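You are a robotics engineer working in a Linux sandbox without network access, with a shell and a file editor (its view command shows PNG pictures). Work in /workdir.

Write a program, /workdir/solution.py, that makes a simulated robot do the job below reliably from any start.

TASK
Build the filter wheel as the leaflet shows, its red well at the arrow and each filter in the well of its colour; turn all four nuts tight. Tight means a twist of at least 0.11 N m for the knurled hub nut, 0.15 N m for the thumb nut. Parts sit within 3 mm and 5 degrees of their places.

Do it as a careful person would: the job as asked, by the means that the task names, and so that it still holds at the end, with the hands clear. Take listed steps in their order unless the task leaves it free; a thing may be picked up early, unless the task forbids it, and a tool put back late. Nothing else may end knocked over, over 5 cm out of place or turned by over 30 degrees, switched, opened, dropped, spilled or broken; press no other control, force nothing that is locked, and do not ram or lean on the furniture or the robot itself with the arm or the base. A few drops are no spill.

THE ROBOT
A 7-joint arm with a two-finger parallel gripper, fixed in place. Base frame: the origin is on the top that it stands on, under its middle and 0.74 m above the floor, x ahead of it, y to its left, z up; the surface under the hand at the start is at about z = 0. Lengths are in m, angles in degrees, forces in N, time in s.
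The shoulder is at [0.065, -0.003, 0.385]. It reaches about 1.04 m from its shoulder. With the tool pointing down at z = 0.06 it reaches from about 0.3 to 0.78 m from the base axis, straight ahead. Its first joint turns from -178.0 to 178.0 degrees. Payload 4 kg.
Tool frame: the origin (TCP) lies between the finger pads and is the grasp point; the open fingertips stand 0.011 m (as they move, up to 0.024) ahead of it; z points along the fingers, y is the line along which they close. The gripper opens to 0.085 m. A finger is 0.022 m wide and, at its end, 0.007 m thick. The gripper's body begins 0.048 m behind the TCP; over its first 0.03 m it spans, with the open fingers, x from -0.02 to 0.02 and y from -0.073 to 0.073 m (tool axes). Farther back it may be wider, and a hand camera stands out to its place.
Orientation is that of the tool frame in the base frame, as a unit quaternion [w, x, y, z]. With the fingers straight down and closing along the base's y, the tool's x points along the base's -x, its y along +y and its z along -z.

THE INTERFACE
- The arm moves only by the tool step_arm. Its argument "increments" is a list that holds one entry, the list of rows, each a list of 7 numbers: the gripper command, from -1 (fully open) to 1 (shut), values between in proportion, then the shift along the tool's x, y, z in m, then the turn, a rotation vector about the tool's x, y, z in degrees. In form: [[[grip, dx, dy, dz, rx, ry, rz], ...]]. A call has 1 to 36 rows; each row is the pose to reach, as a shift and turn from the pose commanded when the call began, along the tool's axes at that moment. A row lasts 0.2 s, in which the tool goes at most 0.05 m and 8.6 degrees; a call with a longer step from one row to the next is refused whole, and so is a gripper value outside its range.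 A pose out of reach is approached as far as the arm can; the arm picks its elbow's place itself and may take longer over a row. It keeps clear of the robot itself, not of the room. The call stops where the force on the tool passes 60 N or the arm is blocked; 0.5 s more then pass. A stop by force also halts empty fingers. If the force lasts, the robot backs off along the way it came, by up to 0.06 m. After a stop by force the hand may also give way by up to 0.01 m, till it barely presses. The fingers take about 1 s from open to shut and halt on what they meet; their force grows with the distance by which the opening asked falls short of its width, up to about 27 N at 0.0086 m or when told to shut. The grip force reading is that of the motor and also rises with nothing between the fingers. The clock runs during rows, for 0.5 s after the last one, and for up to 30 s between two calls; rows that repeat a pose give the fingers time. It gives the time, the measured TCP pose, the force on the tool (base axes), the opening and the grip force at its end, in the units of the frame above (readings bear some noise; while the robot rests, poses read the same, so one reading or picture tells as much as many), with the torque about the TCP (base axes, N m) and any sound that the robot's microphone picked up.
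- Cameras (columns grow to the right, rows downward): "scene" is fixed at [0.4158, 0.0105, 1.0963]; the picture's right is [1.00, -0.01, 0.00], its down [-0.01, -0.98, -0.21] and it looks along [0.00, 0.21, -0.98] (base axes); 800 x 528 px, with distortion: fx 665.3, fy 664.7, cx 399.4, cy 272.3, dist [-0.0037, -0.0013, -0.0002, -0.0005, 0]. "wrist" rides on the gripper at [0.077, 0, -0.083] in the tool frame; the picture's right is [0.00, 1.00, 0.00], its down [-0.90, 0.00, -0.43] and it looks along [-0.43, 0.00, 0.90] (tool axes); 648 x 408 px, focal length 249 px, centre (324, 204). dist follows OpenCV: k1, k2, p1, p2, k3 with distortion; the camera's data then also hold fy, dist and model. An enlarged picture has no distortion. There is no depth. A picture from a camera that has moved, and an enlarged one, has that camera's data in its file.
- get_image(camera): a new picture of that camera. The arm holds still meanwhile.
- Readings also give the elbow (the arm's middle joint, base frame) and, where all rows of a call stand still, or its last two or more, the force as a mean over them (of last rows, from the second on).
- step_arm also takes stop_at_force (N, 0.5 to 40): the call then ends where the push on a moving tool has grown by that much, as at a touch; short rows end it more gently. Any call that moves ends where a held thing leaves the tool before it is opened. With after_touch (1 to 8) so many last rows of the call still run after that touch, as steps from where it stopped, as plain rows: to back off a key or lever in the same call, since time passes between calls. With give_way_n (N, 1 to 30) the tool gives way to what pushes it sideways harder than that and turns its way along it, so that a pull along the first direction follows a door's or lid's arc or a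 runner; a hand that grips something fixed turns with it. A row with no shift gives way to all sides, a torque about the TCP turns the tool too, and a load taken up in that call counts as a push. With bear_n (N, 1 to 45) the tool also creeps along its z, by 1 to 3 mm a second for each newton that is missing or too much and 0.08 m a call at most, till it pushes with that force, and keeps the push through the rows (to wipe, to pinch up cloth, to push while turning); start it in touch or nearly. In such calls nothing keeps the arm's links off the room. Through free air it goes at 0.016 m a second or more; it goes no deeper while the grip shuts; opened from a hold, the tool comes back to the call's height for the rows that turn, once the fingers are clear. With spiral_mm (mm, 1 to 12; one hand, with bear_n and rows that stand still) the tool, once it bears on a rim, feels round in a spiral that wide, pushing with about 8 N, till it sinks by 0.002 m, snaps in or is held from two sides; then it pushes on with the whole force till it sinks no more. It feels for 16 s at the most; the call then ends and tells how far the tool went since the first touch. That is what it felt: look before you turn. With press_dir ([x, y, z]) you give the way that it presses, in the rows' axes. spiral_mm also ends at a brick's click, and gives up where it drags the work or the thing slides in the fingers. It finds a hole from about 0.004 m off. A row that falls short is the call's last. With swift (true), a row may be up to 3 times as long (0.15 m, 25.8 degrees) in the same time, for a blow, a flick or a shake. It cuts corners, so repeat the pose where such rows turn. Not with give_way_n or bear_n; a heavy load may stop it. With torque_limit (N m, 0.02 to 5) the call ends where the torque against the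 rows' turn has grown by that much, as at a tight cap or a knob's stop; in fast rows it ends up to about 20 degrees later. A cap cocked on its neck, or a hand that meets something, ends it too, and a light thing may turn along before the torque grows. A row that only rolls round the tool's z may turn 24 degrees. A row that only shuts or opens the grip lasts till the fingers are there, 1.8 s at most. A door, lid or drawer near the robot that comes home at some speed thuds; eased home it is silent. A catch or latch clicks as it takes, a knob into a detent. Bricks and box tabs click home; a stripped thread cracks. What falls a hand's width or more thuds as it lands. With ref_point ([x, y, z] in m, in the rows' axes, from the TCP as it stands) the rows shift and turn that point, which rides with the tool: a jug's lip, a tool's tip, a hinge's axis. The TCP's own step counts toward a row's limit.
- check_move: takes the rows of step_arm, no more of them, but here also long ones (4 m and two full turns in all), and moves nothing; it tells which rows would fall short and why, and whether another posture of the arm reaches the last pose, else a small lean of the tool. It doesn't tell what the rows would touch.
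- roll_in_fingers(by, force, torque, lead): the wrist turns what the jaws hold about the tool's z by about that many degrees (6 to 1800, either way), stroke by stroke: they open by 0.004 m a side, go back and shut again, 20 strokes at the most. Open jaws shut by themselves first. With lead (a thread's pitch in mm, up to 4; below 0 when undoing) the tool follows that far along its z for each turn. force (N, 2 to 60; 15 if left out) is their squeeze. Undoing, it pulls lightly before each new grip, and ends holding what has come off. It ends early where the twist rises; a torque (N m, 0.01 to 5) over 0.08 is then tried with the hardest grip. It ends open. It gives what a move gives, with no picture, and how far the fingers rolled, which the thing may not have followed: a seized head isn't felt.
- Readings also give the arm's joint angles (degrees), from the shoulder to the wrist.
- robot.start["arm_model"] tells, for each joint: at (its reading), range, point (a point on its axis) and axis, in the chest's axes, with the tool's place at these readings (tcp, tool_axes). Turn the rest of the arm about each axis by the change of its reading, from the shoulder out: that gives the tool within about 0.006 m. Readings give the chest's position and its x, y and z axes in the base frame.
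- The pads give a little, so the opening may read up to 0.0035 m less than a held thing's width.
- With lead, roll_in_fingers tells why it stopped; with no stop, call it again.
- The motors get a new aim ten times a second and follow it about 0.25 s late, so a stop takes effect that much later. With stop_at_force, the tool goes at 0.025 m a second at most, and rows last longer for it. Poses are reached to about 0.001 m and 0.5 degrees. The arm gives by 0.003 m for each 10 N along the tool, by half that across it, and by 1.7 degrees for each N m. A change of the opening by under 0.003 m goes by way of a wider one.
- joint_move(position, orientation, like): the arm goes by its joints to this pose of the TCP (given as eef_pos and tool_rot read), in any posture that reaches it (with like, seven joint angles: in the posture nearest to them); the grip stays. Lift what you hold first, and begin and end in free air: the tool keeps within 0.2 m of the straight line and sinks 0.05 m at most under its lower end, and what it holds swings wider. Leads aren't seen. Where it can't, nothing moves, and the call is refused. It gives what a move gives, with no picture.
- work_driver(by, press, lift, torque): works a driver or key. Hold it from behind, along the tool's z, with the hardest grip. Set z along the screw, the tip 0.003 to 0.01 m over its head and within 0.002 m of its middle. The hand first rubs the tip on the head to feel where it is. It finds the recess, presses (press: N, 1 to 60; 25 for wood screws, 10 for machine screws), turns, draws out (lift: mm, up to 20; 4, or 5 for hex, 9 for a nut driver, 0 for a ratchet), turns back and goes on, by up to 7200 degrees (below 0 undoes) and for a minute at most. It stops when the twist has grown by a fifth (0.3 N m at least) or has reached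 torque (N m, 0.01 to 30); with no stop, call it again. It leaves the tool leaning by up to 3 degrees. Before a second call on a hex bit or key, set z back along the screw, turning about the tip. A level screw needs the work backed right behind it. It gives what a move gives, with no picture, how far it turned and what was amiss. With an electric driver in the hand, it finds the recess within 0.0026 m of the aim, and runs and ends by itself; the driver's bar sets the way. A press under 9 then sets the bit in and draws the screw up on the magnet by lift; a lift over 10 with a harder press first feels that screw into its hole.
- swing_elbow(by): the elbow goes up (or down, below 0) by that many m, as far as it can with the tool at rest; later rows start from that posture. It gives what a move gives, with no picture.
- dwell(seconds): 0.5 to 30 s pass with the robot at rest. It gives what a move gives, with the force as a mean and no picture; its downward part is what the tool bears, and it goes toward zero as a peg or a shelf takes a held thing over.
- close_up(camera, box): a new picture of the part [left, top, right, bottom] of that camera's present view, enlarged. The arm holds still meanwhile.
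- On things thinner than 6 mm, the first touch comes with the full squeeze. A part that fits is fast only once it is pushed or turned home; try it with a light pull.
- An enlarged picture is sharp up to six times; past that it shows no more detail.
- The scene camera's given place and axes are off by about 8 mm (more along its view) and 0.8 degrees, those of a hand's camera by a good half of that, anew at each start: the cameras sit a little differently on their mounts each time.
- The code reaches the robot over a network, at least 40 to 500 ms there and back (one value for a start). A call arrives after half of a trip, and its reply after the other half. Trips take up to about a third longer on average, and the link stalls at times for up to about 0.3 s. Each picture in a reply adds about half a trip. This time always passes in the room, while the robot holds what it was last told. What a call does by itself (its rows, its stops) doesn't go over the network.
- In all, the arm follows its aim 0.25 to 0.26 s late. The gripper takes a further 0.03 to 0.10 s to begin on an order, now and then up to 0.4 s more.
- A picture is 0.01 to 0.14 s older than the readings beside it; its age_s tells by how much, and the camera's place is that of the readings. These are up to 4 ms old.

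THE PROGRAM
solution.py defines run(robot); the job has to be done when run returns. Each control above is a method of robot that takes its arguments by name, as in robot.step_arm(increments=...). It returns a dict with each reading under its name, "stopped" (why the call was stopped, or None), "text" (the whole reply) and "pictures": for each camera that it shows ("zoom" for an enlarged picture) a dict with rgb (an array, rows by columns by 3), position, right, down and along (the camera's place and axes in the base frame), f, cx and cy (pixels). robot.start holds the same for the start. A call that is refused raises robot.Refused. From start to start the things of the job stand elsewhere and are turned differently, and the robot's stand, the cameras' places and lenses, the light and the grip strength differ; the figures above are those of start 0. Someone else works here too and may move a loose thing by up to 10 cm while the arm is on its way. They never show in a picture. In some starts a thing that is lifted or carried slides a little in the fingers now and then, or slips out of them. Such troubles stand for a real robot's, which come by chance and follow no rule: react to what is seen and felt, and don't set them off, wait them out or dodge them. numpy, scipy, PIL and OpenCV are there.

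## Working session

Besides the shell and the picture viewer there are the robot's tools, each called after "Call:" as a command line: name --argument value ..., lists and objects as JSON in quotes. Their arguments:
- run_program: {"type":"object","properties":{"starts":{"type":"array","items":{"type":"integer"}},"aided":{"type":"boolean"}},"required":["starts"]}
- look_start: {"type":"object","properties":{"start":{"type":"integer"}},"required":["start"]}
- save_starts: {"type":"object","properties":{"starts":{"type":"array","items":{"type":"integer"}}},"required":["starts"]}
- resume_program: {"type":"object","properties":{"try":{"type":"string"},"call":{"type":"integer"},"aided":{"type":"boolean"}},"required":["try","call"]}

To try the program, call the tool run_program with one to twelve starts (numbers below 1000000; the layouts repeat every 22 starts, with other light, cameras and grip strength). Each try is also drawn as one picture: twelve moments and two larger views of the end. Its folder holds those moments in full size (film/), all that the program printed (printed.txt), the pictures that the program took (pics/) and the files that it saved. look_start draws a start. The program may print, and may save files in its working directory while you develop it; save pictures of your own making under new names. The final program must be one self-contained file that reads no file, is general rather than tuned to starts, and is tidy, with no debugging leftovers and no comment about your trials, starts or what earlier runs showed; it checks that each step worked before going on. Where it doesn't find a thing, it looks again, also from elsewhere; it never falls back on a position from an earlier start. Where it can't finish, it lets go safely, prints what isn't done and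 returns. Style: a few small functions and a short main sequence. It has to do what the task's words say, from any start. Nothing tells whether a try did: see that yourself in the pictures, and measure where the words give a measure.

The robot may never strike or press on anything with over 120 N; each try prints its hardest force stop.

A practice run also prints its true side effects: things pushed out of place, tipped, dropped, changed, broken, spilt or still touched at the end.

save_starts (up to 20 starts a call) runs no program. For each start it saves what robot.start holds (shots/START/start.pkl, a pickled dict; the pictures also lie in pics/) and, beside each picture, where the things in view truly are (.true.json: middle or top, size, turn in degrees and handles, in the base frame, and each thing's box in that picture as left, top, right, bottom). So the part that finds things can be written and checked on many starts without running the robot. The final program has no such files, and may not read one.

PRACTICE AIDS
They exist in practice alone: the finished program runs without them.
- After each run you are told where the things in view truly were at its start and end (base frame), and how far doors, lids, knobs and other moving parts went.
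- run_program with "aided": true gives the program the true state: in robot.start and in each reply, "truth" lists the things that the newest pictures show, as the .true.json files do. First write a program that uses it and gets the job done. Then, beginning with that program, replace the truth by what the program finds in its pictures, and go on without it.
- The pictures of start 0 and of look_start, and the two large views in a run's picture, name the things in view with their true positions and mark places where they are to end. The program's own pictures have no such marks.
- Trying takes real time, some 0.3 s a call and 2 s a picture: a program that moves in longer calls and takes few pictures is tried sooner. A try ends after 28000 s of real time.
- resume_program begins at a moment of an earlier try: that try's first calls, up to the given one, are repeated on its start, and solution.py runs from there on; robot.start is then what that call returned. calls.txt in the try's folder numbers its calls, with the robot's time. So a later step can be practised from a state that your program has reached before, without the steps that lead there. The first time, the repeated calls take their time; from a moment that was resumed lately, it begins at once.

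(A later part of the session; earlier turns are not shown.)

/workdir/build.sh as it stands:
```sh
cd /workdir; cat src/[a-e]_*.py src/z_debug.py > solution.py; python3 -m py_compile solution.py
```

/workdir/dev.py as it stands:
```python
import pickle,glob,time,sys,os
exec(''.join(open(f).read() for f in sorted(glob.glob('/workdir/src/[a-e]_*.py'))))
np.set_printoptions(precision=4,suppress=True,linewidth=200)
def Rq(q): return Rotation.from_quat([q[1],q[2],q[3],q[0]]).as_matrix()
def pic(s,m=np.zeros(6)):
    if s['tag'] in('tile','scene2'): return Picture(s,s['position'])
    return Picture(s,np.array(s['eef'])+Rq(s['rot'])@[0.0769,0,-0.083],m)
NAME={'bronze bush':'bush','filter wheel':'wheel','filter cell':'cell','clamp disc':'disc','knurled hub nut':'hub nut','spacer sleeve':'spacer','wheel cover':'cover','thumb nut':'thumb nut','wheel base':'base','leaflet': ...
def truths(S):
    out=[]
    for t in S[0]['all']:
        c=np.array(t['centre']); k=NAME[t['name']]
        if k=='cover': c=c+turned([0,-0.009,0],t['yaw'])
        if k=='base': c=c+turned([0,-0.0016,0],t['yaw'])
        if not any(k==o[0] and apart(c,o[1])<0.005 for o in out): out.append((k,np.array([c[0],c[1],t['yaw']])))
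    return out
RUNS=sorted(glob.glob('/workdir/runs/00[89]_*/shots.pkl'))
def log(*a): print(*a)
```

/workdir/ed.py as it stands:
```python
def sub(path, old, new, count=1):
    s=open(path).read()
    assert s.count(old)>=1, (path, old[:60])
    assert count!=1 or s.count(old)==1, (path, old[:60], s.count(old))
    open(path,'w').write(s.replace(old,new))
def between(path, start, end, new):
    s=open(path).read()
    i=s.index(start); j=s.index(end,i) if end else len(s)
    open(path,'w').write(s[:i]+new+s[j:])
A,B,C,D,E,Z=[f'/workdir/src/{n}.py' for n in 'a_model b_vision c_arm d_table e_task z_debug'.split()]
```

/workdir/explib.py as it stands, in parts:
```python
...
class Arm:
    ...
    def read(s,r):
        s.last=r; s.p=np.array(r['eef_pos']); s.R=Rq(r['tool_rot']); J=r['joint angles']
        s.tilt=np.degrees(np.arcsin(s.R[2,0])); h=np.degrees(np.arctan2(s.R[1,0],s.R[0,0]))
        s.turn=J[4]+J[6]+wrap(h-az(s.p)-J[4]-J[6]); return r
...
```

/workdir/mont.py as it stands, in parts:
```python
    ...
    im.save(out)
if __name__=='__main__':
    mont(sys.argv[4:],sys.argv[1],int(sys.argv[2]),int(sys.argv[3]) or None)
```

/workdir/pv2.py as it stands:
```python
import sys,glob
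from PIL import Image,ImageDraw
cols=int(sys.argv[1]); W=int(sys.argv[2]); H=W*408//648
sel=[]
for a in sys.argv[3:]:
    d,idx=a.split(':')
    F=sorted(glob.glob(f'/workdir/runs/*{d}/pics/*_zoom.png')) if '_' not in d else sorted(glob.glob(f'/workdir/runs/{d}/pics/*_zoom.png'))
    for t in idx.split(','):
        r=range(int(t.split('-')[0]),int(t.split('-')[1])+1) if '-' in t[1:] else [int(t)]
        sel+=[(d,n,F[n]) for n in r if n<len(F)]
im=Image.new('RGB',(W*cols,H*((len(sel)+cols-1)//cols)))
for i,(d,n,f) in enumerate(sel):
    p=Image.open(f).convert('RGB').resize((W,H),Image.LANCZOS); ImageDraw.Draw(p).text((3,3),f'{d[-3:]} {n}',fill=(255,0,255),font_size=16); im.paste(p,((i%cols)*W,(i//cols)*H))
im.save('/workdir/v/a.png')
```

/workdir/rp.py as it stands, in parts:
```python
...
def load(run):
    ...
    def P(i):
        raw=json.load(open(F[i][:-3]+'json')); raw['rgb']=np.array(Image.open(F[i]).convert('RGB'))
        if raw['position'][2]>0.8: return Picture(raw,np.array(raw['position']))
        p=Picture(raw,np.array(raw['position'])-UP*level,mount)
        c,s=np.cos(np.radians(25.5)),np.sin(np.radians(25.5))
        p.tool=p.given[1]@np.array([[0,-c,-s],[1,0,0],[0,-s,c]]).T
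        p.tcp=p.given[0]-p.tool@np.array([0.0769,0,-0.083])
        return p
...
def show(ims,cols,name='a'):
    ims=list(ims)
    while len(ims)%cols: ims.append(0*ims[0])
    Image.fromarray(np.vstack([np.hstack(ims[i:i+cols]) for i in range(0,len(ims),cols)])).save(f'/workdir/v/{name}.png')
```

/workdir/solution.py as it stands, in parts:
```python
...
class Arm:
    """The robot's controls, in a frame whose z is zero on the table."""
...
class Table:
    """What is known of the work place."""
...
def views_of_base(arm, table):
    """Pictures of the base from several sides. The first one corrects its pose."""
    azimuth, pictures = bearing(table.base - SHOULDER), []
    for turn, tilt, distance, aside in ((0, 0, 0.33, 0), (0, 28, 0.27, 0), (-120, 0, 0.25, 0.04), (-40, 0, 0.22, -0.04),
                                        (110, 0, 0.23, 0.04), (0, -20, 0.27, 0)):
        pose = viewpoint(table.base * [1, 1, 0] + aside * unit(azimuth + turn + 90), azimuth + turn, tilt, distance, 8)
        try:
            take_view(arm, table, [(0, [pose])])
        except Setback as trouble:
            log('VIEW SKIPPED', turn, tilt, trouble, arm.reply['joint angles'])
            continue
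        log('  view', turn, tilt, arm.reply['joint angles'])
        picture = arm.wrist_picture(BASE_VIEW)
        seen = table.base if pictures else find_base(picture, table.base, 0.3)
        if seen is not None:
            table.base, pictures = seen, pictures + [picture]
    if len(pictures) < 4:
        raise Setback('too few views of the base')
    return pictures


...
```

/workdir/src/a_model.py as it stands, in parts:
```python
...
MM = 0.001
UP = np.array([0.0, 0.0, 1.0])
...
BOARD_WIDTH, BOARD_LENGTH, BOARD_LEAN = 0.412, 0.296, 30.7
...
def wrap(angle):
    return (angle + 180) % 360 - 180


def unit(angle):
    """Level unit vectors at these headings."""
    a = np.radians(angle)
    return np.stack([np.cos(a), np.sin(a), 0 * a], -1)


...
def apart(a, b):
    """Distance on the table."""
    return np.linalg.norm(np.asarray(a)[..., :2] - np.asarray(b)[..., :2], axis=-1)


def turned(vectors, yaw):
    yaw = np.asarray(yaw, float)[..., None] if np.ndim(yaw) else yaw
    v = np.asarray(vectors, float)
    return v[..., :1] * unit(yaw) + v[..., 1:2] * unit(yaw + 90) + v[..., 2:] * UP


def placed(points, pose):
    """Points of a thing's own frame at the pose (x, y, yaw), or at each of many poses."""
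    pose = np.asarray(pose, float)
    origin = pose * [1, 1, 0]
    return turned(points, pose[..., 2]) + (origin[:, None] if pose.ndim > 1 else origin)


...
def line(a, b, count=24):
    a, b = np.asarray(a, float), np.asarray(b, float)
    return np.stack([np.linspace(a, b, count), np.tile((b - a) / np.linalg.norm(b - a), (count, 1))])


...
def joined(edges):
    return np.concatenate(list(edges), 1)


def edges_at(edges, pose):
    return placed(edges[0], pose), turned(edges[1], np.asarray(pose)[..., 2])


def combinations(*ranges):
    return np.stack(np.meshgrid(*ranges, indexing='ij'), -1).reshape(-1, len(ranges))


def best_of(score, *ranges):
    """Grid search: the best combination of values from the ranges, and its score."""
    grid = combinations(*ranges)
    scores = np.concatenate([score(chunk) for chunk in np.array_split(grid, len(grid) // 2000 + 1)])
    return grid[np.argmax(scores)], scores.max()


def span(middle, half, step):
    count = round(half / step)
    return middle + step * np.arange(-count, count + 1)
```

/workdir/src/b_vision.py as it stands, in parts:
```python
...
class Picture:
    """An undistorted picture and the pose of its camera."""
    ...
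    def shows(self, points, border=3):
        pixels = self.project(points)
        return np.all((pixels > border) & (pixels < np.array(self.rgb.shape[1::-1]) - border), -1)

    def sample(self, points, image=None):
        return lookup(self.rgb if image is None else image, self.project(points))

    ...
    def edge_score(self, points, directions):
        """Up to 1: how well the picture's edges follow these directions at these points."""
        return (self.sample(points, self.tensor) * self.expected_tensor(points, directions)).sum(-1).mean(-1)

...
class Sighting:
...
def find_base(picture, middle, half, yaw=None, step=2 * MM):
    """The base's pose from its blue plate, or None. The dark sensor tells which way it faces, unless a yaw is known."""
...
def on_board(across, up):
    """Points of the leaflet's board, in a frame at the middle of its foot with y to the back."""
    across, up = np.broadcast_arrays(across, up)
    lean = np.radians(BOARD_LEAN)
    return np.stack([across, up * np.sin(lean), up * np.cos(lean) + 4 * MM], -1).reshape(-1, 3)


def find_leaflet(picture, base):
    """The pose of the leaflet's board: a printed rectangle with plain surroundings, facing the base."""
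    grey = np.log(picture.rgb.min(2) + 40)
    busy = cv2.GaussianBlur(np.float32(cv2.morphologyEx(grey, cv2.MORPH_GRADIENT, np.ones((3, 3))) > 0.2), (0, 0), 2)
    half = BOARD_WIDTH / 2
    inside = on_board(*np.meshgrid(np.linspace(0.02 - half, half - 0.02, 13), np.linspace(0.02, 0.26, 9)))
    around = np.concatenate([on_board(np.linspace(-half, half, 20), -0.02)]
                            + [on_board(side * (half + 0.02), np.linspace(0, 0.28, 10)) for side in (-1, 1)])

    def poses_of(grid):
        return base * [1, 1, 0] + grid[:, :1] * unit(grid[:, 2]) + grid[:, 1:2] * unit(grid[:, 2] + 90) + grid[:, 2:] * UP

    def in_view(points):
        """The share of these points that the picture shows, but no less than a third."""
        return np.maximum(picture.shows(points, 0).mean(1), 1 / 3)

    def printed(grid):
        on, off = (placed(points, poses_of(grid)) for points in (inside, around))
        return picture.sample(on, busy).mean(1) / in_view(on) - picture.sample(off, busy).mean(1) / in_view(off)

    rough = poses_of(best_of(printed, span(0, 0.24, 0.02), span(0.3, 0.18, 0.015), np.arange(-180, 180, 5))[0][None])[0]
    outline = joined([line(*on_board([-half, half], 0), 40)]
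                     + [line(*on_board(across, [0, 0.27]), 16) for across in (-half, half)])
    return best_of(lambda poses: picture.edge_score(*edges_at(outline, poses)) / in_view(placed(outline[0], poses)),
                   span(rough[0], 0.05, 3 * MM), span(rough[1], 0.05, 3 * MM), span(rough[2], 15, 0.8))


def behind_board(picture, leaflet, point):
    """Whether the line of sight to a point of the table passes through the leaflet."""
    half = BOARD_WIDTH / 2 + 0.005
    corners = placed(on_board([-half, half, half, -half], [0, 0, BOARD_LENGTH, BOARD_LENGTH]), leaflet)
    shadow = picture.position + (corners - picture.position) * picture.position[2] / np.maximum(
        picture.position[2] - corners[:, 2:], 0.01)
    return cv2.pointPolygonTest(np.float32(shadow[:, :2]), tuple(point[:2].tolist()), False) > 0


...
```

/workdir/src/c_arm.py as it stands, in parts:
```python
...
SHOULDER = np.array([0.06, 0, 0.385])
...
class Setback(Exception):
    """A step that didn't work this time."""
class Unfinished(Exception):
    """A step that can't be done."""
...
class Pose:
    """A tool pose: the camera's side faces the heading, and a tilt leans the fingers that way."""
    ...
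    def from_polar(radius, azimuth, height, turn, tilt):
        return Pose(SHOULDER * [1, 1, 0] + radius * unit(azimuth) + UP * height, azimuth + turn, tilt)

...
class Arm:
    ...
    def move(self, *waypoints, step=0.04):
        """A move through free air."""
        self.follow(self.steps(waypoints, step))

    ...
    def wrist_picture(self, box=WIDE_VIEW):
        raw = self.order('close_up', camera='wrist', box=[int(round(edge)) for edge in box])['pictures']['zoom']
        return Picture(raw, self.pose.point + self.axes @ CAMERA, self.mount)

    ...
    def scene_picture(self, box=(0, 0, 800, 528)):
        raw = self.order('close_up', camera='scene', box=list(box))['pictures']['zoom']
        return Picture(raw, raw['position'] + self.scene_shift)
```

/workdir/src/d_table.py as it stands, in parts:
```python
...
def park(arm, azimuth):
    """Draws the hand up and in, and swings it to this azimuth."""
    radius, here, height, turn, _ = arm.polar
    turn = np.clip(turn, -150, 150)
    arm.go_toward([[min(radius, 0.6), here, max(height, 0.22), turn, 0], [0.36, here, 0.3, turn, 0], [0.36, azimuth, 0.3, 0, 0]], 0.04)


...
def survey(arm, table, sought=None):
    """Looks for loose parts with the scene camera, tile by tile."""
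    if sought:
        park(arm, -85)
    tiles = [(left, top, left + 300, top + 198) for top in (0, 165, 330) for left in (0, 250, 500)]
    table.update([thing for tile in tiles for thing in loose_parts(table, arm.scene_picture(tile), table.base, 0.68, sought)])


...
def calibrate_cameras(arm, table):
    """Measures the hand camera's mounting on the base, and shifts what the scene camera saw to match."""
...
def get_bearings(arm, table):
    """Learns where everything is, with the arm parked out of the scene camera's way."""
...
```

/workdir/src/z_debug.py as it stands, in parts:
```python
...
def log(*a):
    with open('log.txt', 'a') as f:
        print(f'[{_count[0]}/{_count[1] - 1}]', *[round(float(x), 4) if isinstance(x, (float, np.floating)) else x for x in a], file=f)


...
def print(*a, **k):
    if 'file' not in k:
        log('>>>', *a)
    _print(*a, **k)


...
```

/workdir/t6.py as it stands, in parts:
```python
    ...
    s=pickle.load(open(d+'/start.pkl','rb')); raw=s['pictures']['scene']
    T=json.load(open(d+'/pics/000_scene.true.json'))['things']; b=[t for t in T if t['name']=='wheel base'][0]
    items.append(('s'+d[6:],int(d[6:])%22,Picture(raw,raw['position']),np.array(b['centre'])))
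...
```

```bash
cd /workdir && cat > fix3.py <<'E'
from ed import *
between(D,'def find_work_place','def views_of_base','''def overview(arm, azimuth, by_hand):
    """A picture of the whole work place: the scene camera's with the arm parked aside, or the hand camera's from high up."""
    park(arm, azimuth)
    if not by_hand:
        return arm.scene_picture()
    arm.move(Pose.from_polar(0.5, azimuth, 0.37, 0, 30))
    return arm.wrist_picture((0, 0, 648, 408))


def find_work_place(table, picture):
    """Finds the base, though not which way it faces, and the leaflet."""
    table.base, table.things = find_base(picture, SHOULDER + [0.3, 0.1, 0], 0.7, 0), []
    if table.base is None:
        raise Setback('the base is not in sight')
    table.leaflet, score = find_leaflet(picture, table.base)
    log('work place', table.base, table.leaflet, score)
    if score < 0.5:
        raise Setback('the leaflet is not in sight')


''')
between(D,'def get_bearings',None,'''def get_bearings(arm, table):
    """Learns where everything is."""
    for azimuth, by_hand in ((-85, False), (-45, False), (0, True), (-25, True), (25, True)):
        try:
            find_work_place(table, overview(arm, azimuth, by_hand))
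            survey(arm, table)
            calibrate_cameras(arm, table)
            return
        except Setback as trouble:
            print(f'First look: {trouble}.')
    raise Unfinished('the work place was not made out')
''')
E
python3 fix3.py; sleep 200; cat /tmp/bash_jobs.1000/3f2122afe7cd/stdout /tmp/bash_jobs.1000/3f2122afe7cd/stderr
```

```text
s12 no base
s14 no base
s19 no base
s28 no base
s34 no base
s5007 no base
s5012 no base
s5023 no base
s5024 no base
s5027 no base
s5029 no base
s5030 no base
s5037 no base
r2 no base
r103 no base
0 8 [  0.78 -17.   224.61   0.  ] []
1 8 [  0.76 -45.11 217.83 -46.6 ] []
2 8 [  0.81 -42.16 195.68 -43.8 ] []
3 8 [   0.76 -104.94  180.82    0.4 ] []
4 7 [  0.78 -32.15 214.6   -1.6 ] [('s26', 0.49, [-10.0, -4.0, -2.0])]
5 6 [  0.77 -36.99 219.25   0.  ] [('s5', 0.61, [-162.0, -42.0, 90.0])]
6 7 [  0.75  11.66 273.     0.2 ] []
7 7 [  0.8  -11.28 191.88   0.  ] [('s5023', 0.77, [-6.0, -30.0, 0.0])]
8 7 [  0.82 -49.16 234.    -1.  ] []
9 7 [  0.75 -90.85 226.69   0.  ] [('s5003', 0.46, [31.0, -1.0, -0.0])]
10 7 [  0.8    5.02 312.56 -45.  ] [('s5026', 0.4, [127.0, 2.0, -0.0])]
11 7 [  0.81   2.16 229.27 -43.4 ] [('s5005', 0.4, [-115.0, 277.0, -20.0]), ('s5027', 0.83, [21.0, -28.0, 0.0])]
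12 7 [  0.81  -5.03 216.     0.8 ] [('s34', 0.84, [-5.0, -23.0, -1.0])]
13 9 [  0.76  62.81 209.82   2.4 ] [('s5007', 0.73, [29.0, 9.0, 0.0]), ('s5029', 0.37, [-18.0, 182.0, 0.0])]
14 9 [  0.8  -20.   203.73   0.2 ] []
15 8 [  0.77  14.65 213.31 -46.1 ] []
16 8 [  0.82 -35.11 218.3   -0.2 ] []
17 8 [  0.76 -19.49 259.35  -0.5 ] []
18 7 [  0.75  -8.84 208.57 -45.6 ] []
19 7 [  0.8 -12.  194.9   0. ] [('s19', 0.79, [-30.0, -6.0, 0.0])]
20 6 [  0.75 -46.77 227.92   0.  ] []
21 6 [  0.74   7.68 221.02   1.1 ] [('s5015', 0.59, [13.0, -2.0, -0.0])]

real	10m48.716s
user	10m40.345s
sys	0m12.962s
```

```bash
cd /workdir && grep -n "def overview" src/d_table.py && cat > t7.py <<'E'
exec(open('/workdir/rp.py').read())
ims=[cv2.resize(pickle.load(open(f'shots/{s}/start.pkl','rb'))['pictures']['scene']['rgb'],(500,330)) for s in (5,5003,5005,12)]
for st in (2,103):
    for d in sorted(glob.glob(f'runs/0*_start{st}')):
        F=sorted(glob.glob(d+'/pics/*_zoom.png'))
        if not F: continue
        raw=json.load(open(F[0][:-3]+'json'))
        if raw['f']>900 or np.linalg.norm(np.array(raw['position'])-json.load(open(d+'/pics/000_scene.json'))['position'])>0.01: continue
        print(d,F[0]); ims.append(cv2.resize(np.array(Image.open(F[0]).convert('RGB')),(500,330))); break
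show(ims,3)
E
python3 t7.py
```

```text
277:def overview(arm, azimuth, by_hand):
runs/011_start2 runs/011_start2/pics/003_zoom.png
runs/016_start103 runs/016_start103/pics/004_zoom.png
```

View /workdir/v/a.png

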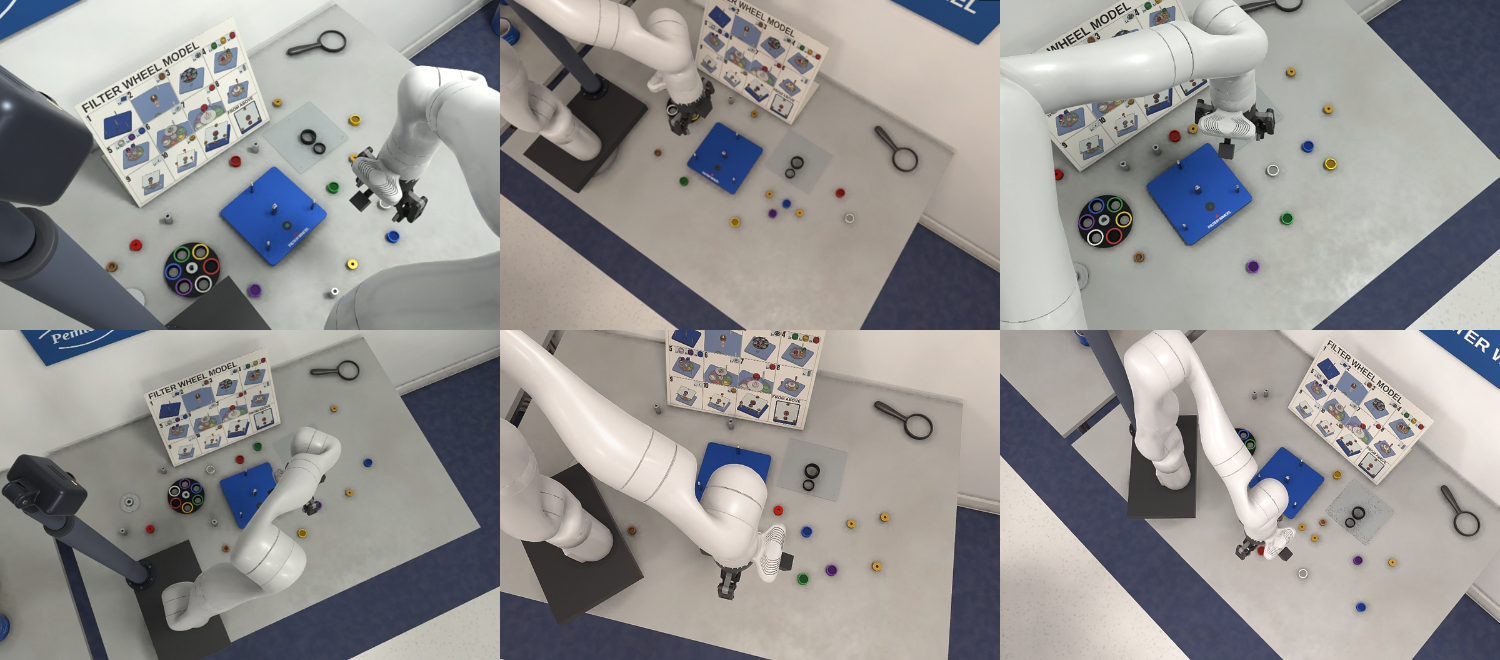

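```bash
cd /workdir && cat > t8.py <<'E'
exec(open('/workdir/rp.py').read())
from multiprocessing import Pool
cv2.setNumThreads(1)
def items():
    for d in sorted(glob.glob('shots/*'),key=lambda d:int(d[6:])): yield d
def job(d):
    s=pickle.load(open(d+'/start.pkl','rb')); raw=s['pictures']['scene']; picture=Picture(raw,raw['position'])
    T=json.load(open(d+'/pics/000_scene.true.json'))['things']; c=np.array([t for t in T if t['name']=='wheel base'][0]['centre'])
    base=find_base(picture,SHOULDER+[0.3,0.1,0],0.7,0)
    if base is None: base=c
    grey = np.log(picture.rgb.min(2) + 40)
    busy = cv2.GaussianBlur(np.float32(cv2.morphologyEx(grey, cv2.MORPH_GRADIENT, np.ones((3, 3))) > 0.2), (0, 0), 2)
    both=np.dstack([busy,1+0*busy])
    half = BOARD_WIDTH / 2
    inside = on_board(*np.meshgrid(np.linspace(0.02 - half, half - 0.02, 13), np.linspace(0.02, 0.26, 9)))
    around = np.concatenate([on_board(np.linspace(-half, half, 20), -0.02)]+ [on_board(side * (half + 0.02), np.linspace(0, 0.28, 10)) for side in (-1, 1)])
    grid=combinations(span(0, 0.24, 0.02), span(0.3, 0.18, 0.015), np.arange(-180, 180, 5))
    poses=base * [1, 1, 0] + grid[:, :1] * unit(grid[:, 2]) + grid[:, 1:2] * unit(grid[:, 2] + 90) + grid[:, 2:] * UP
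    out=[np.concatenate([picture.sample(placed(pts,ch),both).mean(1) for ch in np.array_split(poses,20)]) for pts in (inside,around)]
    return int(d[6:]),np.float16(np.c_[out[0],out[1]])
if __name__=='__main__':
    with Pool(2) as P: R=dict(P.map(job,list(items())))
    pickle.dump(R,open('/tmp/rough.pkl','wb'))
E
time python3 t8.py; cat > t9.py <<'E'
exec(open('/workdir/rp.py').read())
R=pickle.load(open('/tmp/rough.pkl','rb'))
grid=combinations(span(0, 0.24, 0.02), span(0.3, 0.18, 0.015), np.arange(-180, 180, 5))
M={0:(-17,225,0),1:(-45,218,-47),2:(-42,196,-44),3:(-105,181,0),4:(-32,215,-2),5:(-37,219,0),6:(12,273,0),7:(-11,192,0),8:(-49,234,-1),9:(-91,227,0),10:(5,313,-45),11:(2,229,-43),12:(-5,216,1),13:(63,210,2),14:(-20,204,0),15:(15,213,-46),16:(-35,218,0),17:(-19,259,0),18:(-9,209,-46),19:(-12,195,0),20:(-47,228,0),21:(8,221,1)}
F={'old':lambda a,va,b,vb:a-b,
'1/3':lambda a,va,b,vb:a/np.maximum(va,1/3)-b/np.maximum(vb,1/3),
'.6':lambda a,va,b,vb:a/np.maximum(va,.6)-b/np.maximum(vb,.6),
'sqrt':lambda a,va,b,vb:a/np.sqrt(va+1e-3)-b/np.sqrt(vb+1e-3),
'prod':lambda a,va,b,vb:(a/(va+.01)-b/(vb+.01))*np.sqrt(va),
'prod4':lambda a,va,b,vb:(a/(va+.01)-b/(vb+.01))*va**.25*(vb>.4),
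'2b':lambda a,va,b,vb:a-2*b,
'sq2b':lambda a,va,b,vb:a/np.sqrt(va+1e-3)-2*b/np.sqrt(vb+1e-3),
'half':lambda a,va,b,vb:a+0.25*(1-va)-b-0.25*(1-vb),
}
for name,f in F.items():
    bad=[];mar=[]
    for s,v in R.items():
        sc=f(*np.float32(v).T); m=np.array(M[s%22]); d=np.abs(grid*[1e3,1e3,1]-m)
        good=(d[:,0]<55)&(d[:,1]<45)&(d[:,2]<14)
        far=(d[:,0]>100)|(d[:,1]>80)|(d[:,2]>30)
        if not good[sc.argmax()]: bad.append(s)
        mar.append((round(float(sc[good].max()-sc[far].max()),2),s))
    print(name,bad,sorted(mar)[:9])
E
python3 t9.py
```

```text
old [2, 9, 25, 26, 38, 5003, 5004, 5011, 5014, 5018, 5025, 5026, 5034] [(-0.06, 5026), (-0.02, 26), (-0.02, 5003), (-0.01, 38), (0.01, 5005), (0.01, 5018), (0.02, 5021), (0.02, 5025), (0.03, 1)]
1/3 [5, 9, 25, 26, 5003, 5004, 5005, 5011, 5018, 5025, 5026, 5029, 5034] [(-0.1, 5005), (-0.04, 5026), (-0.03, 5029), (-0.02, 26), (-0.02, 5003), (-0.0, 5), (0.01, 5018), (0.02, 5021), (0.03, 2)]
.6 [9, 25, 26, 5003, 5004, 5011, 5018, 5025, 5026, 5034] [(-0.04, 5026), (-0.02, 26), (-0.02, 5003), (0.0, 5005), (0.01, 5018), (0.02, 5021), (0.03, 2), (0.03, 11), (0.03, 25)]
sqrt [9, 25, 26, 5003, 5004, 5011, 5018, 5025, 5026, 5034] [(-0.05, 5026), (-0.02, 26), (-0.02, 5003), (0.01, 5005), (0.01, 5018), (0.02, 5021), (0.02, 5025), (0.03, 6), (0.03, 11)]
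prod [2, 9, 25, 26, 5003, 5004, 5011, 5018, 5025, 5026, 5034] [(-0.05, 5026), (-0.02, 26), (-0.02, 5003), (0.01, 5005), (0.01, 5018), (0.02, 5021), (0.02, 5025), (0.03, 6), (0.03, 11)]
prod4 [9, 25, 26, 5003, 5004, 5005, 5011, 5018, 5025, 5026, 5034] [(-0.04, 5026), (-0.03, 5005), (-0.02, 26), (-0.02, 5003), (0.01, 5018), (0.02, 5021), (0.03, 2), (0.03, 6), (0.03, 11)]
2b [0, 1, 2, 6, 11, 24, 25, 26, 38, 5000, 5003, 5011, 5014, 5018, 5025, 5026, 5031] [(-0.11, 5026), (-0.08, 5003), (-0.03, 26), (-0.02, 5018), (-0.01, 38), (0.0, 5021), (0.0, 5025), (0.01, 6), (0.01, 5000)]
sq2b [0, 1, 2, 6, 11, 24, 25, 26, 5000, 5003, 5011, 5014, 5018, 5025, 5026, 5031] [(-0.11, 5026), (-0.08, 5003), (-0.02, 26), (-0.02, 5018), (0.0, 5021), (0.0, 5025), (0.01, 6), (0.01, 5000), (0.01, 5005)]
half [2, 9, 18, 25, 26, 5003, 5004, 5005, 5011, 5018, 5025, 5026, 5034] [(-0.05, 5026), (-0.03, 5003), (-0.01, 26), (-0.0, 5005), (0.0, 5018), (0.01, 38), (0.01, 5025), (0.02, 6), (0.02, 5021)]
real	1m12.972s
user	2m13.607s
sys	0m3.742s
```

```bash
cd /workdir && cat > fix4.py <<'E'
from ed import *
between(B,'def find_leaflet','def behind_board','''def find_leaflet(picture, base):
    """The pose of the leaflet's board, and a score: a printed rectangle with plain surroundings, facing the base."""
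    grey = np.log(picture.rgb.min(2) + 40)
    busy = cv2.GaussianBlur(np.float32(cv2.morphologyEx(grey, cv2.MORPH_GRADIENT, np.ones((3, 3))) > 0.2), (0, 0), 2)
    half = BOARD_WIDTH / 2
    inside = on_board(*np.meshgrid(np.linspace(0.02 - half, half - 0.02, 13), np.linspace(0.02, 0.26, 9)))
    outside = np.concatenate([on_board(np.linspace(-half, half, 20), -0.02)]
                             + [on_board(side * (half + 0.02), np.linspace(0, 0.28, 10)) for side in (-1, 1)])
    outline = joined([line(*on_board([-half, half], 0), 40)]
                     + [line(*on_board(across, [0, 0.2]), 16) for across in (-half, half)])

    def pose_at(across, back, yaw):
        return base * [1, 1, 0] + turned(np.stack([across, back, yaw], -1), yaw)

    def print_on(points, grid):
        """How busy those of the points are that the picture shows."""
        amount, shown = picture.sample(placed(points, pose_at(*grid.T)), np.dstack([busy, np.ones_like(busy)])).mean(1).T
        return amount / np.maximum(shown, 0.6)

    def best_near(across):
        rough, _ = best_of(lambda grid: print_on(inside, grid) - print_on(outside, grid),
                           span(across, 0.04, 0.02), span(0.3, 0.18, 0.015), np.arange(-180, 180, 5))
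        x, y, yaw = pose_at(*rough)
        return best_of(lambda poses: picture.edge_score(*edges_at(outline, poses)),
                       span(x, 0.05, 3 * MM), span(y, 0.05, 3 * MM), span(yaw, 12, 1))

    return max(map(best_near, span(0, 0.2, 0.1)), key=lambda found: found[1])


''')
E
python3 fix4.py && cat > t6.py <<'E'
exec(open('/workdir/rp.py').read())
from multiprocessing import Pool
cv2.setNumThreads(1)
M={0:(-17,225,0),1:(-45,218,-47),2:(-42,196,-44),3:(-105,181,0),4:(-32,215,-2),5:(-37,219,0),6:(12,273,0),7:(-11,192,0),8:(-49,234,-1),9:(-91,227,0),10:(5,313,-45),11:(2,229,-43),12:(-5,216,1),13:(63,210,2),14:(-20,204,0),15:(15,213,-46),16:(-35,218,0),17:(-19,259,0),18:(-9,209,-46),19:(-12,195,0),20:(-47,228,0),21:(8,221,1)}
def job(d):
    s=pickle.load(open(d+'/start.pkl','rb')); raw=s['pictures']['scene']; p=Picture(raw,raw['position'])
    T=json.load(open(d+'/pics/000_scene.true.json'))['things']; c=np.array([t for t in T if t['name']=='wheel base'][0]['centre'])
    f=find_base(p,SHOULDER+[0.3,0.1,0],0.7,0); found=f is not None
    if f is None: f=c
    l,sc=find_leaflet(p,f); n=int(d[6:])
    return round(float(sc),2),n,found,(np.r_[turned((l-f)*[1,1,0],-l[2])[:2]*1e3,l[2]]-M[n%22]).round().tolist()
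if __name__=='__main__':
    with Pool(2) as P: R=sorted(P.map(job,glob.glob('shots/*')))
    print(R[:10]); print([r for r in R if max(map(abs,r[3][:2]))>18 or abs(r[3][2])>3.5])
E
time python3 t6.py
```

```text
multiprocessing.pool.RemoteTraceback: 
"""
Traceback (most recent call last):
  File "/workdir/t6.py", line 10, in job
    l,sc=find_leaflet(p,f); n=int(d[6:])
         ~~~~~~~~~~~~^^^^^
  File "<string>", line 700, in find_leaflet
  File "<string>", line 694, in best_near
  File "<string>", line 130, in best_of
  File "<string>", line 694, in <lambda>
  File "<string>", line 690, in print_on
  File "<string>", line 97, in placed
  File "<string>", line 90, in turned
numpy._core._exceptions._ArrayMemoryError: Unable to allocate 8.47 GiB for an array with shape (1800, 1800, 117, 3) and data type float64
"""

The above exception was the direct cause of the following exception:

Traceback (most recent call last):
  File "/workdir/t6.py", line 13, in <module>
    with Pool(2) as P: R=sorted(P.map(job,glob.glob('shots/*')))
                                ~~~~~^^^^^^^^^^^^^^^^^^^^^^^^^^
numpy._core._exceptions._ArrayMemoryError: Unable to allocate 8.47 GiB for an array with shape (1800, 1800, 117, 3) and data type float64

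real	0m4.901s
user	0m6.036s
sys	0m2.537s
```

```bash
cd /workdir && python3 - <<'E'
from ed import *
sub(B,'''    def pose_at(across, back, yaw):
        return base * [1, 1, 0] + turned(np.stack([across, back, yaw], -1), yaw)
''','''    def poses_of(grid):
        across, back, yaw = grid.T[..., None]
        return base * [1, 1, 0] + across * unit(grid[..., 2]) + back * unit(grid[..., 2] + 90) + yaw * UP
''')
sub(B,'placed(points, pose_at(*grid.T))','placed(points, poses_of(grid))')
sub(B,'x, y, yaw = pose_at(*rough)','x, y, yaw = poses_of(rough)')
E
time python3 t6.py
```

```text
[(0.57, 26, True, [1.0, -0.0, -1.0]), (0.59, 5026, True, [4.0, 4.0, -1.0]), (0.6, 5005, True, [13.0, -0.0, -1.0]), (0.63, 1, True, [-14.0, 7.0, 0.0]), (0.64, 5029, False, [18.0, -5.0, 1.0]), (0.65, 5037, False, [-4.0, 10.0, 0.0]), (0.66, 14, False, [-6.0, -13.0, 1.0]), (0.69, 20, True, [-1.0, -5.0, 1.0]), (0.72, 6, True, [-6.0, -11.0, -1.0]), (0.73, 22, True, [3.0, -4.0, 1.0])]
[(0.74, 5007, False, [28.0, 9.0, 0.0]), (0.82, 5027, False, [24.0, -28.0, 0.0]), (0.83, 34, False, [-6.0, -23.0, -1.0]), (0.84, 19, False, [-30.0, -6.0, 0.0]), (0.85, 5023, False, [-9.0, -19.0, 0.0])]
real	4m44.330s
user	8m51.761s
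sys	0m4.303s
```

```bash
cd /workdir && cat runs/032_start261/log.txt; python3 pv2.py 3 500 032_start261:10-14; cat > t10.py <<'E'
exec(open('/workdir/rp.py').read())
n=0
for d in sorted(glob.glob('runs/0[23]*')):
    try: P=load(d[5:])
    except Exception as e: continue
    if P.n<12: continue
    p=P(10); f=find_base(p,P.base,0.3); n+=1
    if f is None or apart(f,P.base)>0.005 or abs(wrap(f[2]-P.base[2]))>2: print(d,f,P.base)
print(n)
E
python3 t10.py
```

```text
[15/9]   ELBOW 0.1135 0.0673 None [62.2, 34.4, 27.3, 96.7, -18.8, 53.4, 16.9]
[15/9]   view 0 0 [62.2, 34.4, 27.3, 96.7, -18.8, 53.4, 16.9]
[16/10] VIEW SKIPPED 0 28 the arm finds no way to get there [62.2, 34.4, 27.3, 96.7, -18.8, 53.4, 16.9]
[19/10]   ELBOW 0.1616 0.0627 None [56.1, 42.7, 21.9, 97.5, -21.3, 44.0, -99.5]
[19/10]   view -120 0 [56.1, 42.7, 21.9, 97.5, -21.3, 44.0, -99.5]
[22/11]   view -40 0 [40.1, 39.9, -0.7, 110.2, 1.1, 30.0, -36.9]
[26/12]   ELBOW -0.1408 -0.0358 None [34.3, 39.1, -9.6, 110.1, 11.3, 31.7, 103.0]
[26/12]   view 110 0 [34.3, 39.1, -9.6, 110.1, 11.3, 31.7, 103.0]
[29/13]   view 0 -20 [54.2, 58.8, 22.7, 62.6, -17.1, 82.1, 11.7]
[30/14] calibration [ 3.432 -0.327 -9.831 -8.329 -5.756  1.287] [ 0.388  0.315 -0.038] -0.0004 0.85 4
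[30/14] >>> bearings [ 0.388  0.315 -0.038] 17 70.8 [54.2, 58.8, 22.7, 62.6, -17.1, 82.1, 11.7]
55
```

View /workdir/v/a.png

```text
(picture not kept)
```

```bash
cd /workdir && python3 - <<'E'
from ed import *
sub(D,'''    for turn, tilt, distance, aside in ((0, 0, 0.33, 0), (0, 28, 0.27, 0), (-120, 0, 0.25, 0.04), (-40, 0, 0.22, -0.04),
                                        (110, 0, 0.23, 0.04), (0, -20, 0.27, 0)):
''','''    for turn, tilt, distance, aside in ((0, 0, 0.33, 0), (-120, 0, 0.25, 0.04), (-40, 0, 0.22, -0.04),
                                        (110, 0, 0.23, 0.04), (0, -20, 0.27, 0)):
''')
E
sh build.sh && cat > bearings.py <<'E'


def run(robot):
    arm, table = Arm(robot), Table()
    for azimuth, by_hand in ((-85, False), (0, True), (-25, True), (25, True)):
        try:
            find_work_place(table, overview(arm, azimuth, by_hand))
            print(azimuth, table.base, table.leaflet, arm.reply['joint angles'])
        except Setback as trouble:
            print(azimuth, trouble)
    find_work_place(table, overview(arm, 0, True))
    survey(arm, table)
    calibrate_cameras(arm, table)
    print('bearings', table.base, len(table.things), arm.reply['t'], arm.reply['joint angles'])
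E
cat bearings.py >> solution.py
```

```text
(no output)
```

Call:
run_program --starts '[257,261,252,38]' --aided true

```text
start 257: the program ran to its end; ended at 102 s after 39 calls; force stops 0; side effects: none; picture: runs/035_start257/film.png
truly, at the start (base frame, m): wheel base middle [0.421, 0.007, 0.035], turned -41.0 degrees; bronze bush middle [0.535, -0.134, 0.006], turned 35.0 degrees; filter wheel middle [0.255, 0.149, 0.009], turned -29.0 degrees; filter cell middle [0.33, -0.226, 0.008], turned 168.0 degrees; filter cell middle [0.596, 0.032, 0.008], turned 10.0 degrees; filter cell middle [0.368, -0.145, 0.008], turned 6.0 degrees; filter cell middle [0.637, -0.409, 0.008], turned -42.0 degrees; filter cell middle [0.64, -0.263, 0.008], turned -21.0 degrees; filter cell middle [0.46, -0.302, 0.008], turned -21.0 degrees; clamp disc middle [0.146, 0.246, 0.007], turned -66.0 degrees; spacer sleeve middle [0.36, 0.347, 0.019], turned -120.0 degrees; spacer sleeve middle [0.318, 0.339, 0.019], turned -52.0 degrees; spacer sleeve middle [0.033, 0.253, 0.019], turned -27.0 degrees; wheel cover middle [0.663, -0.097, 0.009], turned -43.0 degrees; knurled hub nut middle [0.289, -0.054, 0.006], turned 160.0 degrees; thumb nut middle [0.465, -0.15, 0.007], turned -60.0 degrees
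truly, at the end (base frame, m): wheel base middle [0.421, 0.007, 0.035], turned -41.0 degrees; bronze bush middle [0.535, -0.134, 0.006], turned 35.0 degrees; filter wheel middle [0.255, 0.149, 0.009], turned -29.0 degrees; filter cell middle [0.33, -0.226, 0.008], turned 168.0 degrees; filter cell middle [0.596, 0.032, 0.008], turned 10.0 degrees; filter cell middle [0.368, -0.145, 0.008], turned 6.0 degrees; filter cell middle [0.637, -0.409, 0.008], turned -42.0 degrees; filter cell middle [0.64, -0.263, 0.008], turned -21.0 degrees; filter cell middle [0.46, -0.302, 0.008], turned -21.0 degrees; clamp disc middle [0.146, 0.246, 0.007], turned -66.0 degrees; spacer sleeve middle [0.36, 0.347, 0.019], turned -120.0 degrees; spacer sleeve middle [0.318, 0.339, 0.019], turned -52.0 degrees; spacer sleeve middle [0.033, 0.253, 0.019], turned -27.0 degrees; wheel cover middle [0.663, -0.097, 0.009], turned -43.0 degrees; knurled hub nut middle [0.289, -0.054, 0.006], turned 160.0 degrees; thumb nut middle [0.465, -0.15, 0.007], turned -60.0 degrees
-85 [  0.418   0.041 -41.186] [  0.593   0.181 -47.   ] [-78.8, 14.3, 7.8, 111.3, -2.1, 54.6, 2.4]
0 [  0.417   0.003 -40.601] [  0.581   0.142 -46.   ] [-21.3, 11.8, -25.1, 109.9, 12.0, 29.6, -10.8]
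-25 the base is not in sight
25 [  0.412   0.006 -40.365] [  0.586   0.134 -46.   ] [-4.6, 13.1, -35.1, 109.4, 17.6, 30.8, -15.6]
bearings [  0.42    0.006 -40.455] 21 101.2 [3.2, 46.8, 5.0, 88.1, -3.5, 65.7, 3.2]

start 261: the program crashed; ended at 45 s after 15 calls; force stops 0; side effects: none; picture: runs/035_start261/film.png
truly, at the start (base frame, m): wheel base middle [0.387, 0.316, 0.035], turned 0.0 degrees; bronze bush middle [0.072, 0.447, 0.006], turned 135.0 degrees; filter wheel middle [0.178, 0.298, 0.009], turned 21.0 degrees; filter cell middle [0.635, 0.156, 0.008], turned 129.0 degrees; filter cell middle [0.672, 0.069, 0.008], turned -59.0 degrees; filter cell middle [0.474, 0.118, 0.008], turned 113.0 degrees; filter cell middle [0.898, 0.397, 0.008], turned -110.0 degrees; filter cell middle [0.747, 0.11, 0.008], turned -90.0 degrees; filter cell middle [0.644, 0.243, 0.008], turned -5.0 degrees; clamp disc middle [-0.018, 0.393, 0.007], turned 92.0 degrees; spacer sleeve middle [0.464, 0.455, 0.019], turned -145.0 degrees; spacer sleeve middle [0.345, 0.167, 0.019], turned -131.0 degrees; spacer sleeve middle [0.239, 0.44, 0.019], turned -10.0 degrees; wheel cover middle [0.633, 0.378, 0.009], turned 2.0 degrees; knurled hub nut middle [0.189, 0.468, 0.006], turned -176.0 degrees; thumb nut middle [0.855, 0.202, 0.007], turned -86.0 degrees
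truly, at the end (base frame, m): wheel base middle [0.387, 0.316, 0.035], turned 0.0 degrees; bronze bush middle [0.072, 0.447, 0.006], turned 135.0 degrees; filter wheel middle [0.178, 0.298, 0.009], turned 21.0 degrees; filter cell middle [0.635, 0.156, 0.008], turned 129.0 degrees; filter cell middle [0.672, 0.069, 0.008], turned -59.0 degrees; filter cell middle [0.474, 0.118, 0.008], turned 113.0 degrees; filter cell middle [0.898, 0.397, 0.008], turned -110.0 degrees; filter cell middle [0.747, 0.11, 0.008], turned -90.0 degrees; filter cell middle [0.644, 0.243, 0.008], turned -5.0 degrees; clamp disc middle [-0.018, 0.393, 0.007], turned 92.0 degrees; spacer sleeve middle [0.464, 0.455, 0.019], turned -145.0 degrees; spacer sleeve middle [0.345, 0.167, 0.019], turned -131.0 degrees; spacer sleeve middle [0.239, 0.44, 0.019], turned -10.0 degrees; wheel cover middle [0.633, 0.378, 0.009], turned 2.0 degrees; knurled hub nut middle [0.189, 0.468, 0.006], turned -176.0 degrees; thumb nut middle [0.855, 0.202, 0.007], turned -86.0 degrees
-85 [0.381 0.316 0.   ] [0.368 0.516 0.   ] [-30.6, 30.7, 79.8, 112.7, -33.6, 65.8, 39.3]
0 the base is not in sight
-25 the base is not in sight
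25 the base is not in sight
Traceback (most recent call last):
  File "solution.py", line 1905, in run
    find_work_place(table, overview(arm, 0, True))
    ~~~~~~~~~~~~~~~^^^^^^^^^^^^^^^^^^^^^^^^^^^^^^^
  File "solution.py", line 1283, in find_work_place
    raise Setback('the base is not in sight')
<run_path>.Setback: the base is not in sight

start 252: the program crashed; ended at 47 s after 15 calls; force stops 0; side effects: none; picture: runs/035_start252/film.png
truly, at the start (base frame, m): wheel base middle [0.433, -0.144, 0.035], turned 43.0 degrees; bronze bush middle [0.489, 0.147, 0.006], turned -174.0 degrees; filter wheel middle [0.289, 0.067, 0.009], turned -20.0 degrees; filter cell middle [0.493, -0.01, 0.008], turned -55.0 degrees; filter cell middle [0.647, -0.416, 0.008], turned -95.0 degrees; filter cell middle [0.376, -0.383, 0.008], turned 76.0 degrees; filter cell middle [0.719, -0.47, 0.008], turned 39.0 degrees; filter cell middle [0.569, -0.388, 0.008], turned -114.0 degrees; filter cell middle [0.621, -0.07, 0.008], turned 61.0 degrees; clamp disc middle [0.182, 0.201, 0.007], turned 107.0 degrees; spacer sleeve middle [0.563, -0.014, 0.019], turned -133.0 degrees; spacer sleeve middle [0.565, 0.091, 0.019], turned -48.0 degrees; spacer sleeve middle [0.449, 0.051, 0.019], turned -77.0 degrees; wheel cover middle [0.724, -0.17, 0.009], turned 34.0 degrees; knurled hub nut middle [0.242, 0.26, 0.006], turned -120.0 degrees; thumb nut middle [0.471, -0.386, 0.007], turned -34.0 degrees
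truly, at the end (base frame, m): wheel base middle [0.433, -0.144, 0.035], turned 43.0 degrees; bronze bush middle [0.489, 0.147, 0.006], turned -174.0 degrees; filter wheel middle [0.289, 0.067, 0.009], turned -20.0 degrees; filter cell middle [0.493, -0.01, 0.008], turned -55.0 degrees; filter cell middle [0.647, -0.416, 0.008], turned -95.0 degrees; filter cell middle [0.376, -0.383, 0.008], turned 76.0 degrees; filter cell middle [0.719, -0.47, 0.008], turned 39.0 degrees; filter cell middle [0.569, -0.388, 0.008], turned -114.0 degrees; filter cell middle [0.621, -0.07, 0.008], turned 61.0 degrees; clamp disc middle [0.182, 0.201, 0.007], turned 107.0 degrees; spacer sleeve middle [0.563, -0.014, 0.019], turned -133.0 degrees; spacer sleeve middle [0.565, 0.091, 0.019], turned -48.0 degrees; spacer sleeve middle [0.449, 0.051, 0.019], turned -77.0 degrees; wheel cover middle [0.724, -0.17, 0.009], turned 34.0 degrees; knurled hub nut middle [0.242, 0.26, 0.006], turned -120.0 degrees; thumb nut middle [0.471, -0.386, 0.007], turned -34.0 degrees
-85 [ 0.415 -0.152 42.184] [  0.638   0.068 -46.   ] [-75.2, 14.3, 12.5, 111.6, -4.0, 54.6, 4.5]
0 the base is not in sight
-25 [ 0.443 -0.147 42.879] [  0.66    0.062 -45.   ] [-31.9, 10.6, -7.9, 110.5, 3.3, 29.0, -3.0]
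25 the base is not in sight
Traceback (most recent call last):
  File "solution.py", line 1905, in run
    find_work_place(table, overview(arm, 0, True))
    ~~~~~~~~~~~~~~~^^^^^^^^^^^^^^^^^^^^^^^^^^^^^^^
  File "solution.py", line 1283, in find_work_place
    raise Setback('the base is not in sight')
<run_path>.Setback: the base is not in sight

start 38: the program crashed; ended at 49 s after 15 calls; force stops 0; side effects: none; picture: runs/035_start38/film.png
truly, at the start (base frame, m): wheel base middle [0.465, 0.296, 0.035], turned 1.0 degrees; bronze bush middle [0.479, 0.089, 0.006], turned -35.0 degrees; filter wheel middle [0.22, 0.347, 0.009], turned 121.0 degrees; filter cell middle [0.798, 0.345, 0.008], turned 94.0 degrees; filter cell middle [0.504, 0.453, 0.008], turned -46.0 degrees; filter cell middle [0.447, 0.147, 0.008], turned -54.0 degrees; filter cell middle [0.784, 0.242, 0.008], turned -15.0 degrees; filter cell middle [0.676, 0.199, 0.008], turned 171.0 degrees; filter cell middle [0.597, 0.156, 0.008], turned 34.0 degrees; clamp disc middle [0.026, 0.326, 0.007], turned 134.0 degrees; spacer sleeve middle [0.102, 0.379, 0.019], turned 33.0 degrees; spacer sleeve middle [0.112, 0.48, 0.019], turned -30.0 degrees; spacer sleeve middle [0.346, 0.447, 0.019], turned 151.0 degrees; wheel cover middle [0.675, 0.411, 0.009], turned 0.0 degrees; knurled hub nut middle [0.391, 0.147, 0.006], turned 91.0 degrees; thumb nut middle [0.656, 0.254, 0.007], turned 90.0 degrees
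truly, at the end (base frame, m): wheel base middle [0.465, 0.296, 0.035], turned 1.0 degrees; bronze bush middle [0.479, 0.089, 0.006], turned -35.0 degrees; filter wheel middle [0.22, 0.347, 0.009], turned 121.0 degrees; filter cell middle [0.798, 0.345, 0.008], turned 94.0 degrees; filter cell middle [0.504, 0.453, 0.008], turned -46.0 degrees; filter cell middle [0.447, 0.147, 0.008], turned -54.0 degrees; filter cell middle [0.784, 0.242, 0.008], turned -15.0 degrees; filter cell middle [0.676, 0.199, 0.008], turned 171.0 degrees; filter cell middle [0.597, 0.156, 0.008], turned 34.0 degrees; clamp disc middle [0.026, 0.326, 0.007], turned 134.0 degrees; spacer sleeve middle [0.102, 0.379, 0.019], turned 33.0 degrees; spacer sleeve middle [0.112, 0.48, 0.019], turned -30.0 degrees; spacer sleeve middle [0.346, 0.447, 0.019], turned 151.0 degrees; wheel cover middle [0.675, 0.411, 0.009], turned 0.0 degrees; knurled hub nut middle [0.391, 0.147, 0.006], turned 91.0 degrees; thumb nut middle [0.656, 0.254, 0.007], turned 90.0 degrees
-85 [0.45  0.308 1.023] [ 0.421  0.523 -1.   ] [-32.6, 26.9, 73.8, 112.8, -29.5, 62.5, 34.2]
0 the base is not in sight
-25 the base is not in sight
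25 [0.471 0.298 1.507] [0.443 0.52  0.   ] [47.6, 10.5, 27.0, 111.2, -12.2, 29.8, 11.7]
Traceback (most recent call last):
  File "solution.py", line 1905, in run
    find_work_place(table, overview(arm, 0, True))
    ~~~~~~~~~~~~~~~^^^^^^^^^^^^^^^^^^^^^^^^^^^^^^^
  File "solution.py", line 1283, in find_work_place
    raise Setback('the base is not in sight')
<run_path>.Setback: the base is not in sight
```

```bash
cd /workdir && python3 pv2.py 3 500 035_start261:1-3 035_start252:1-3
```

```text
(no output)
```

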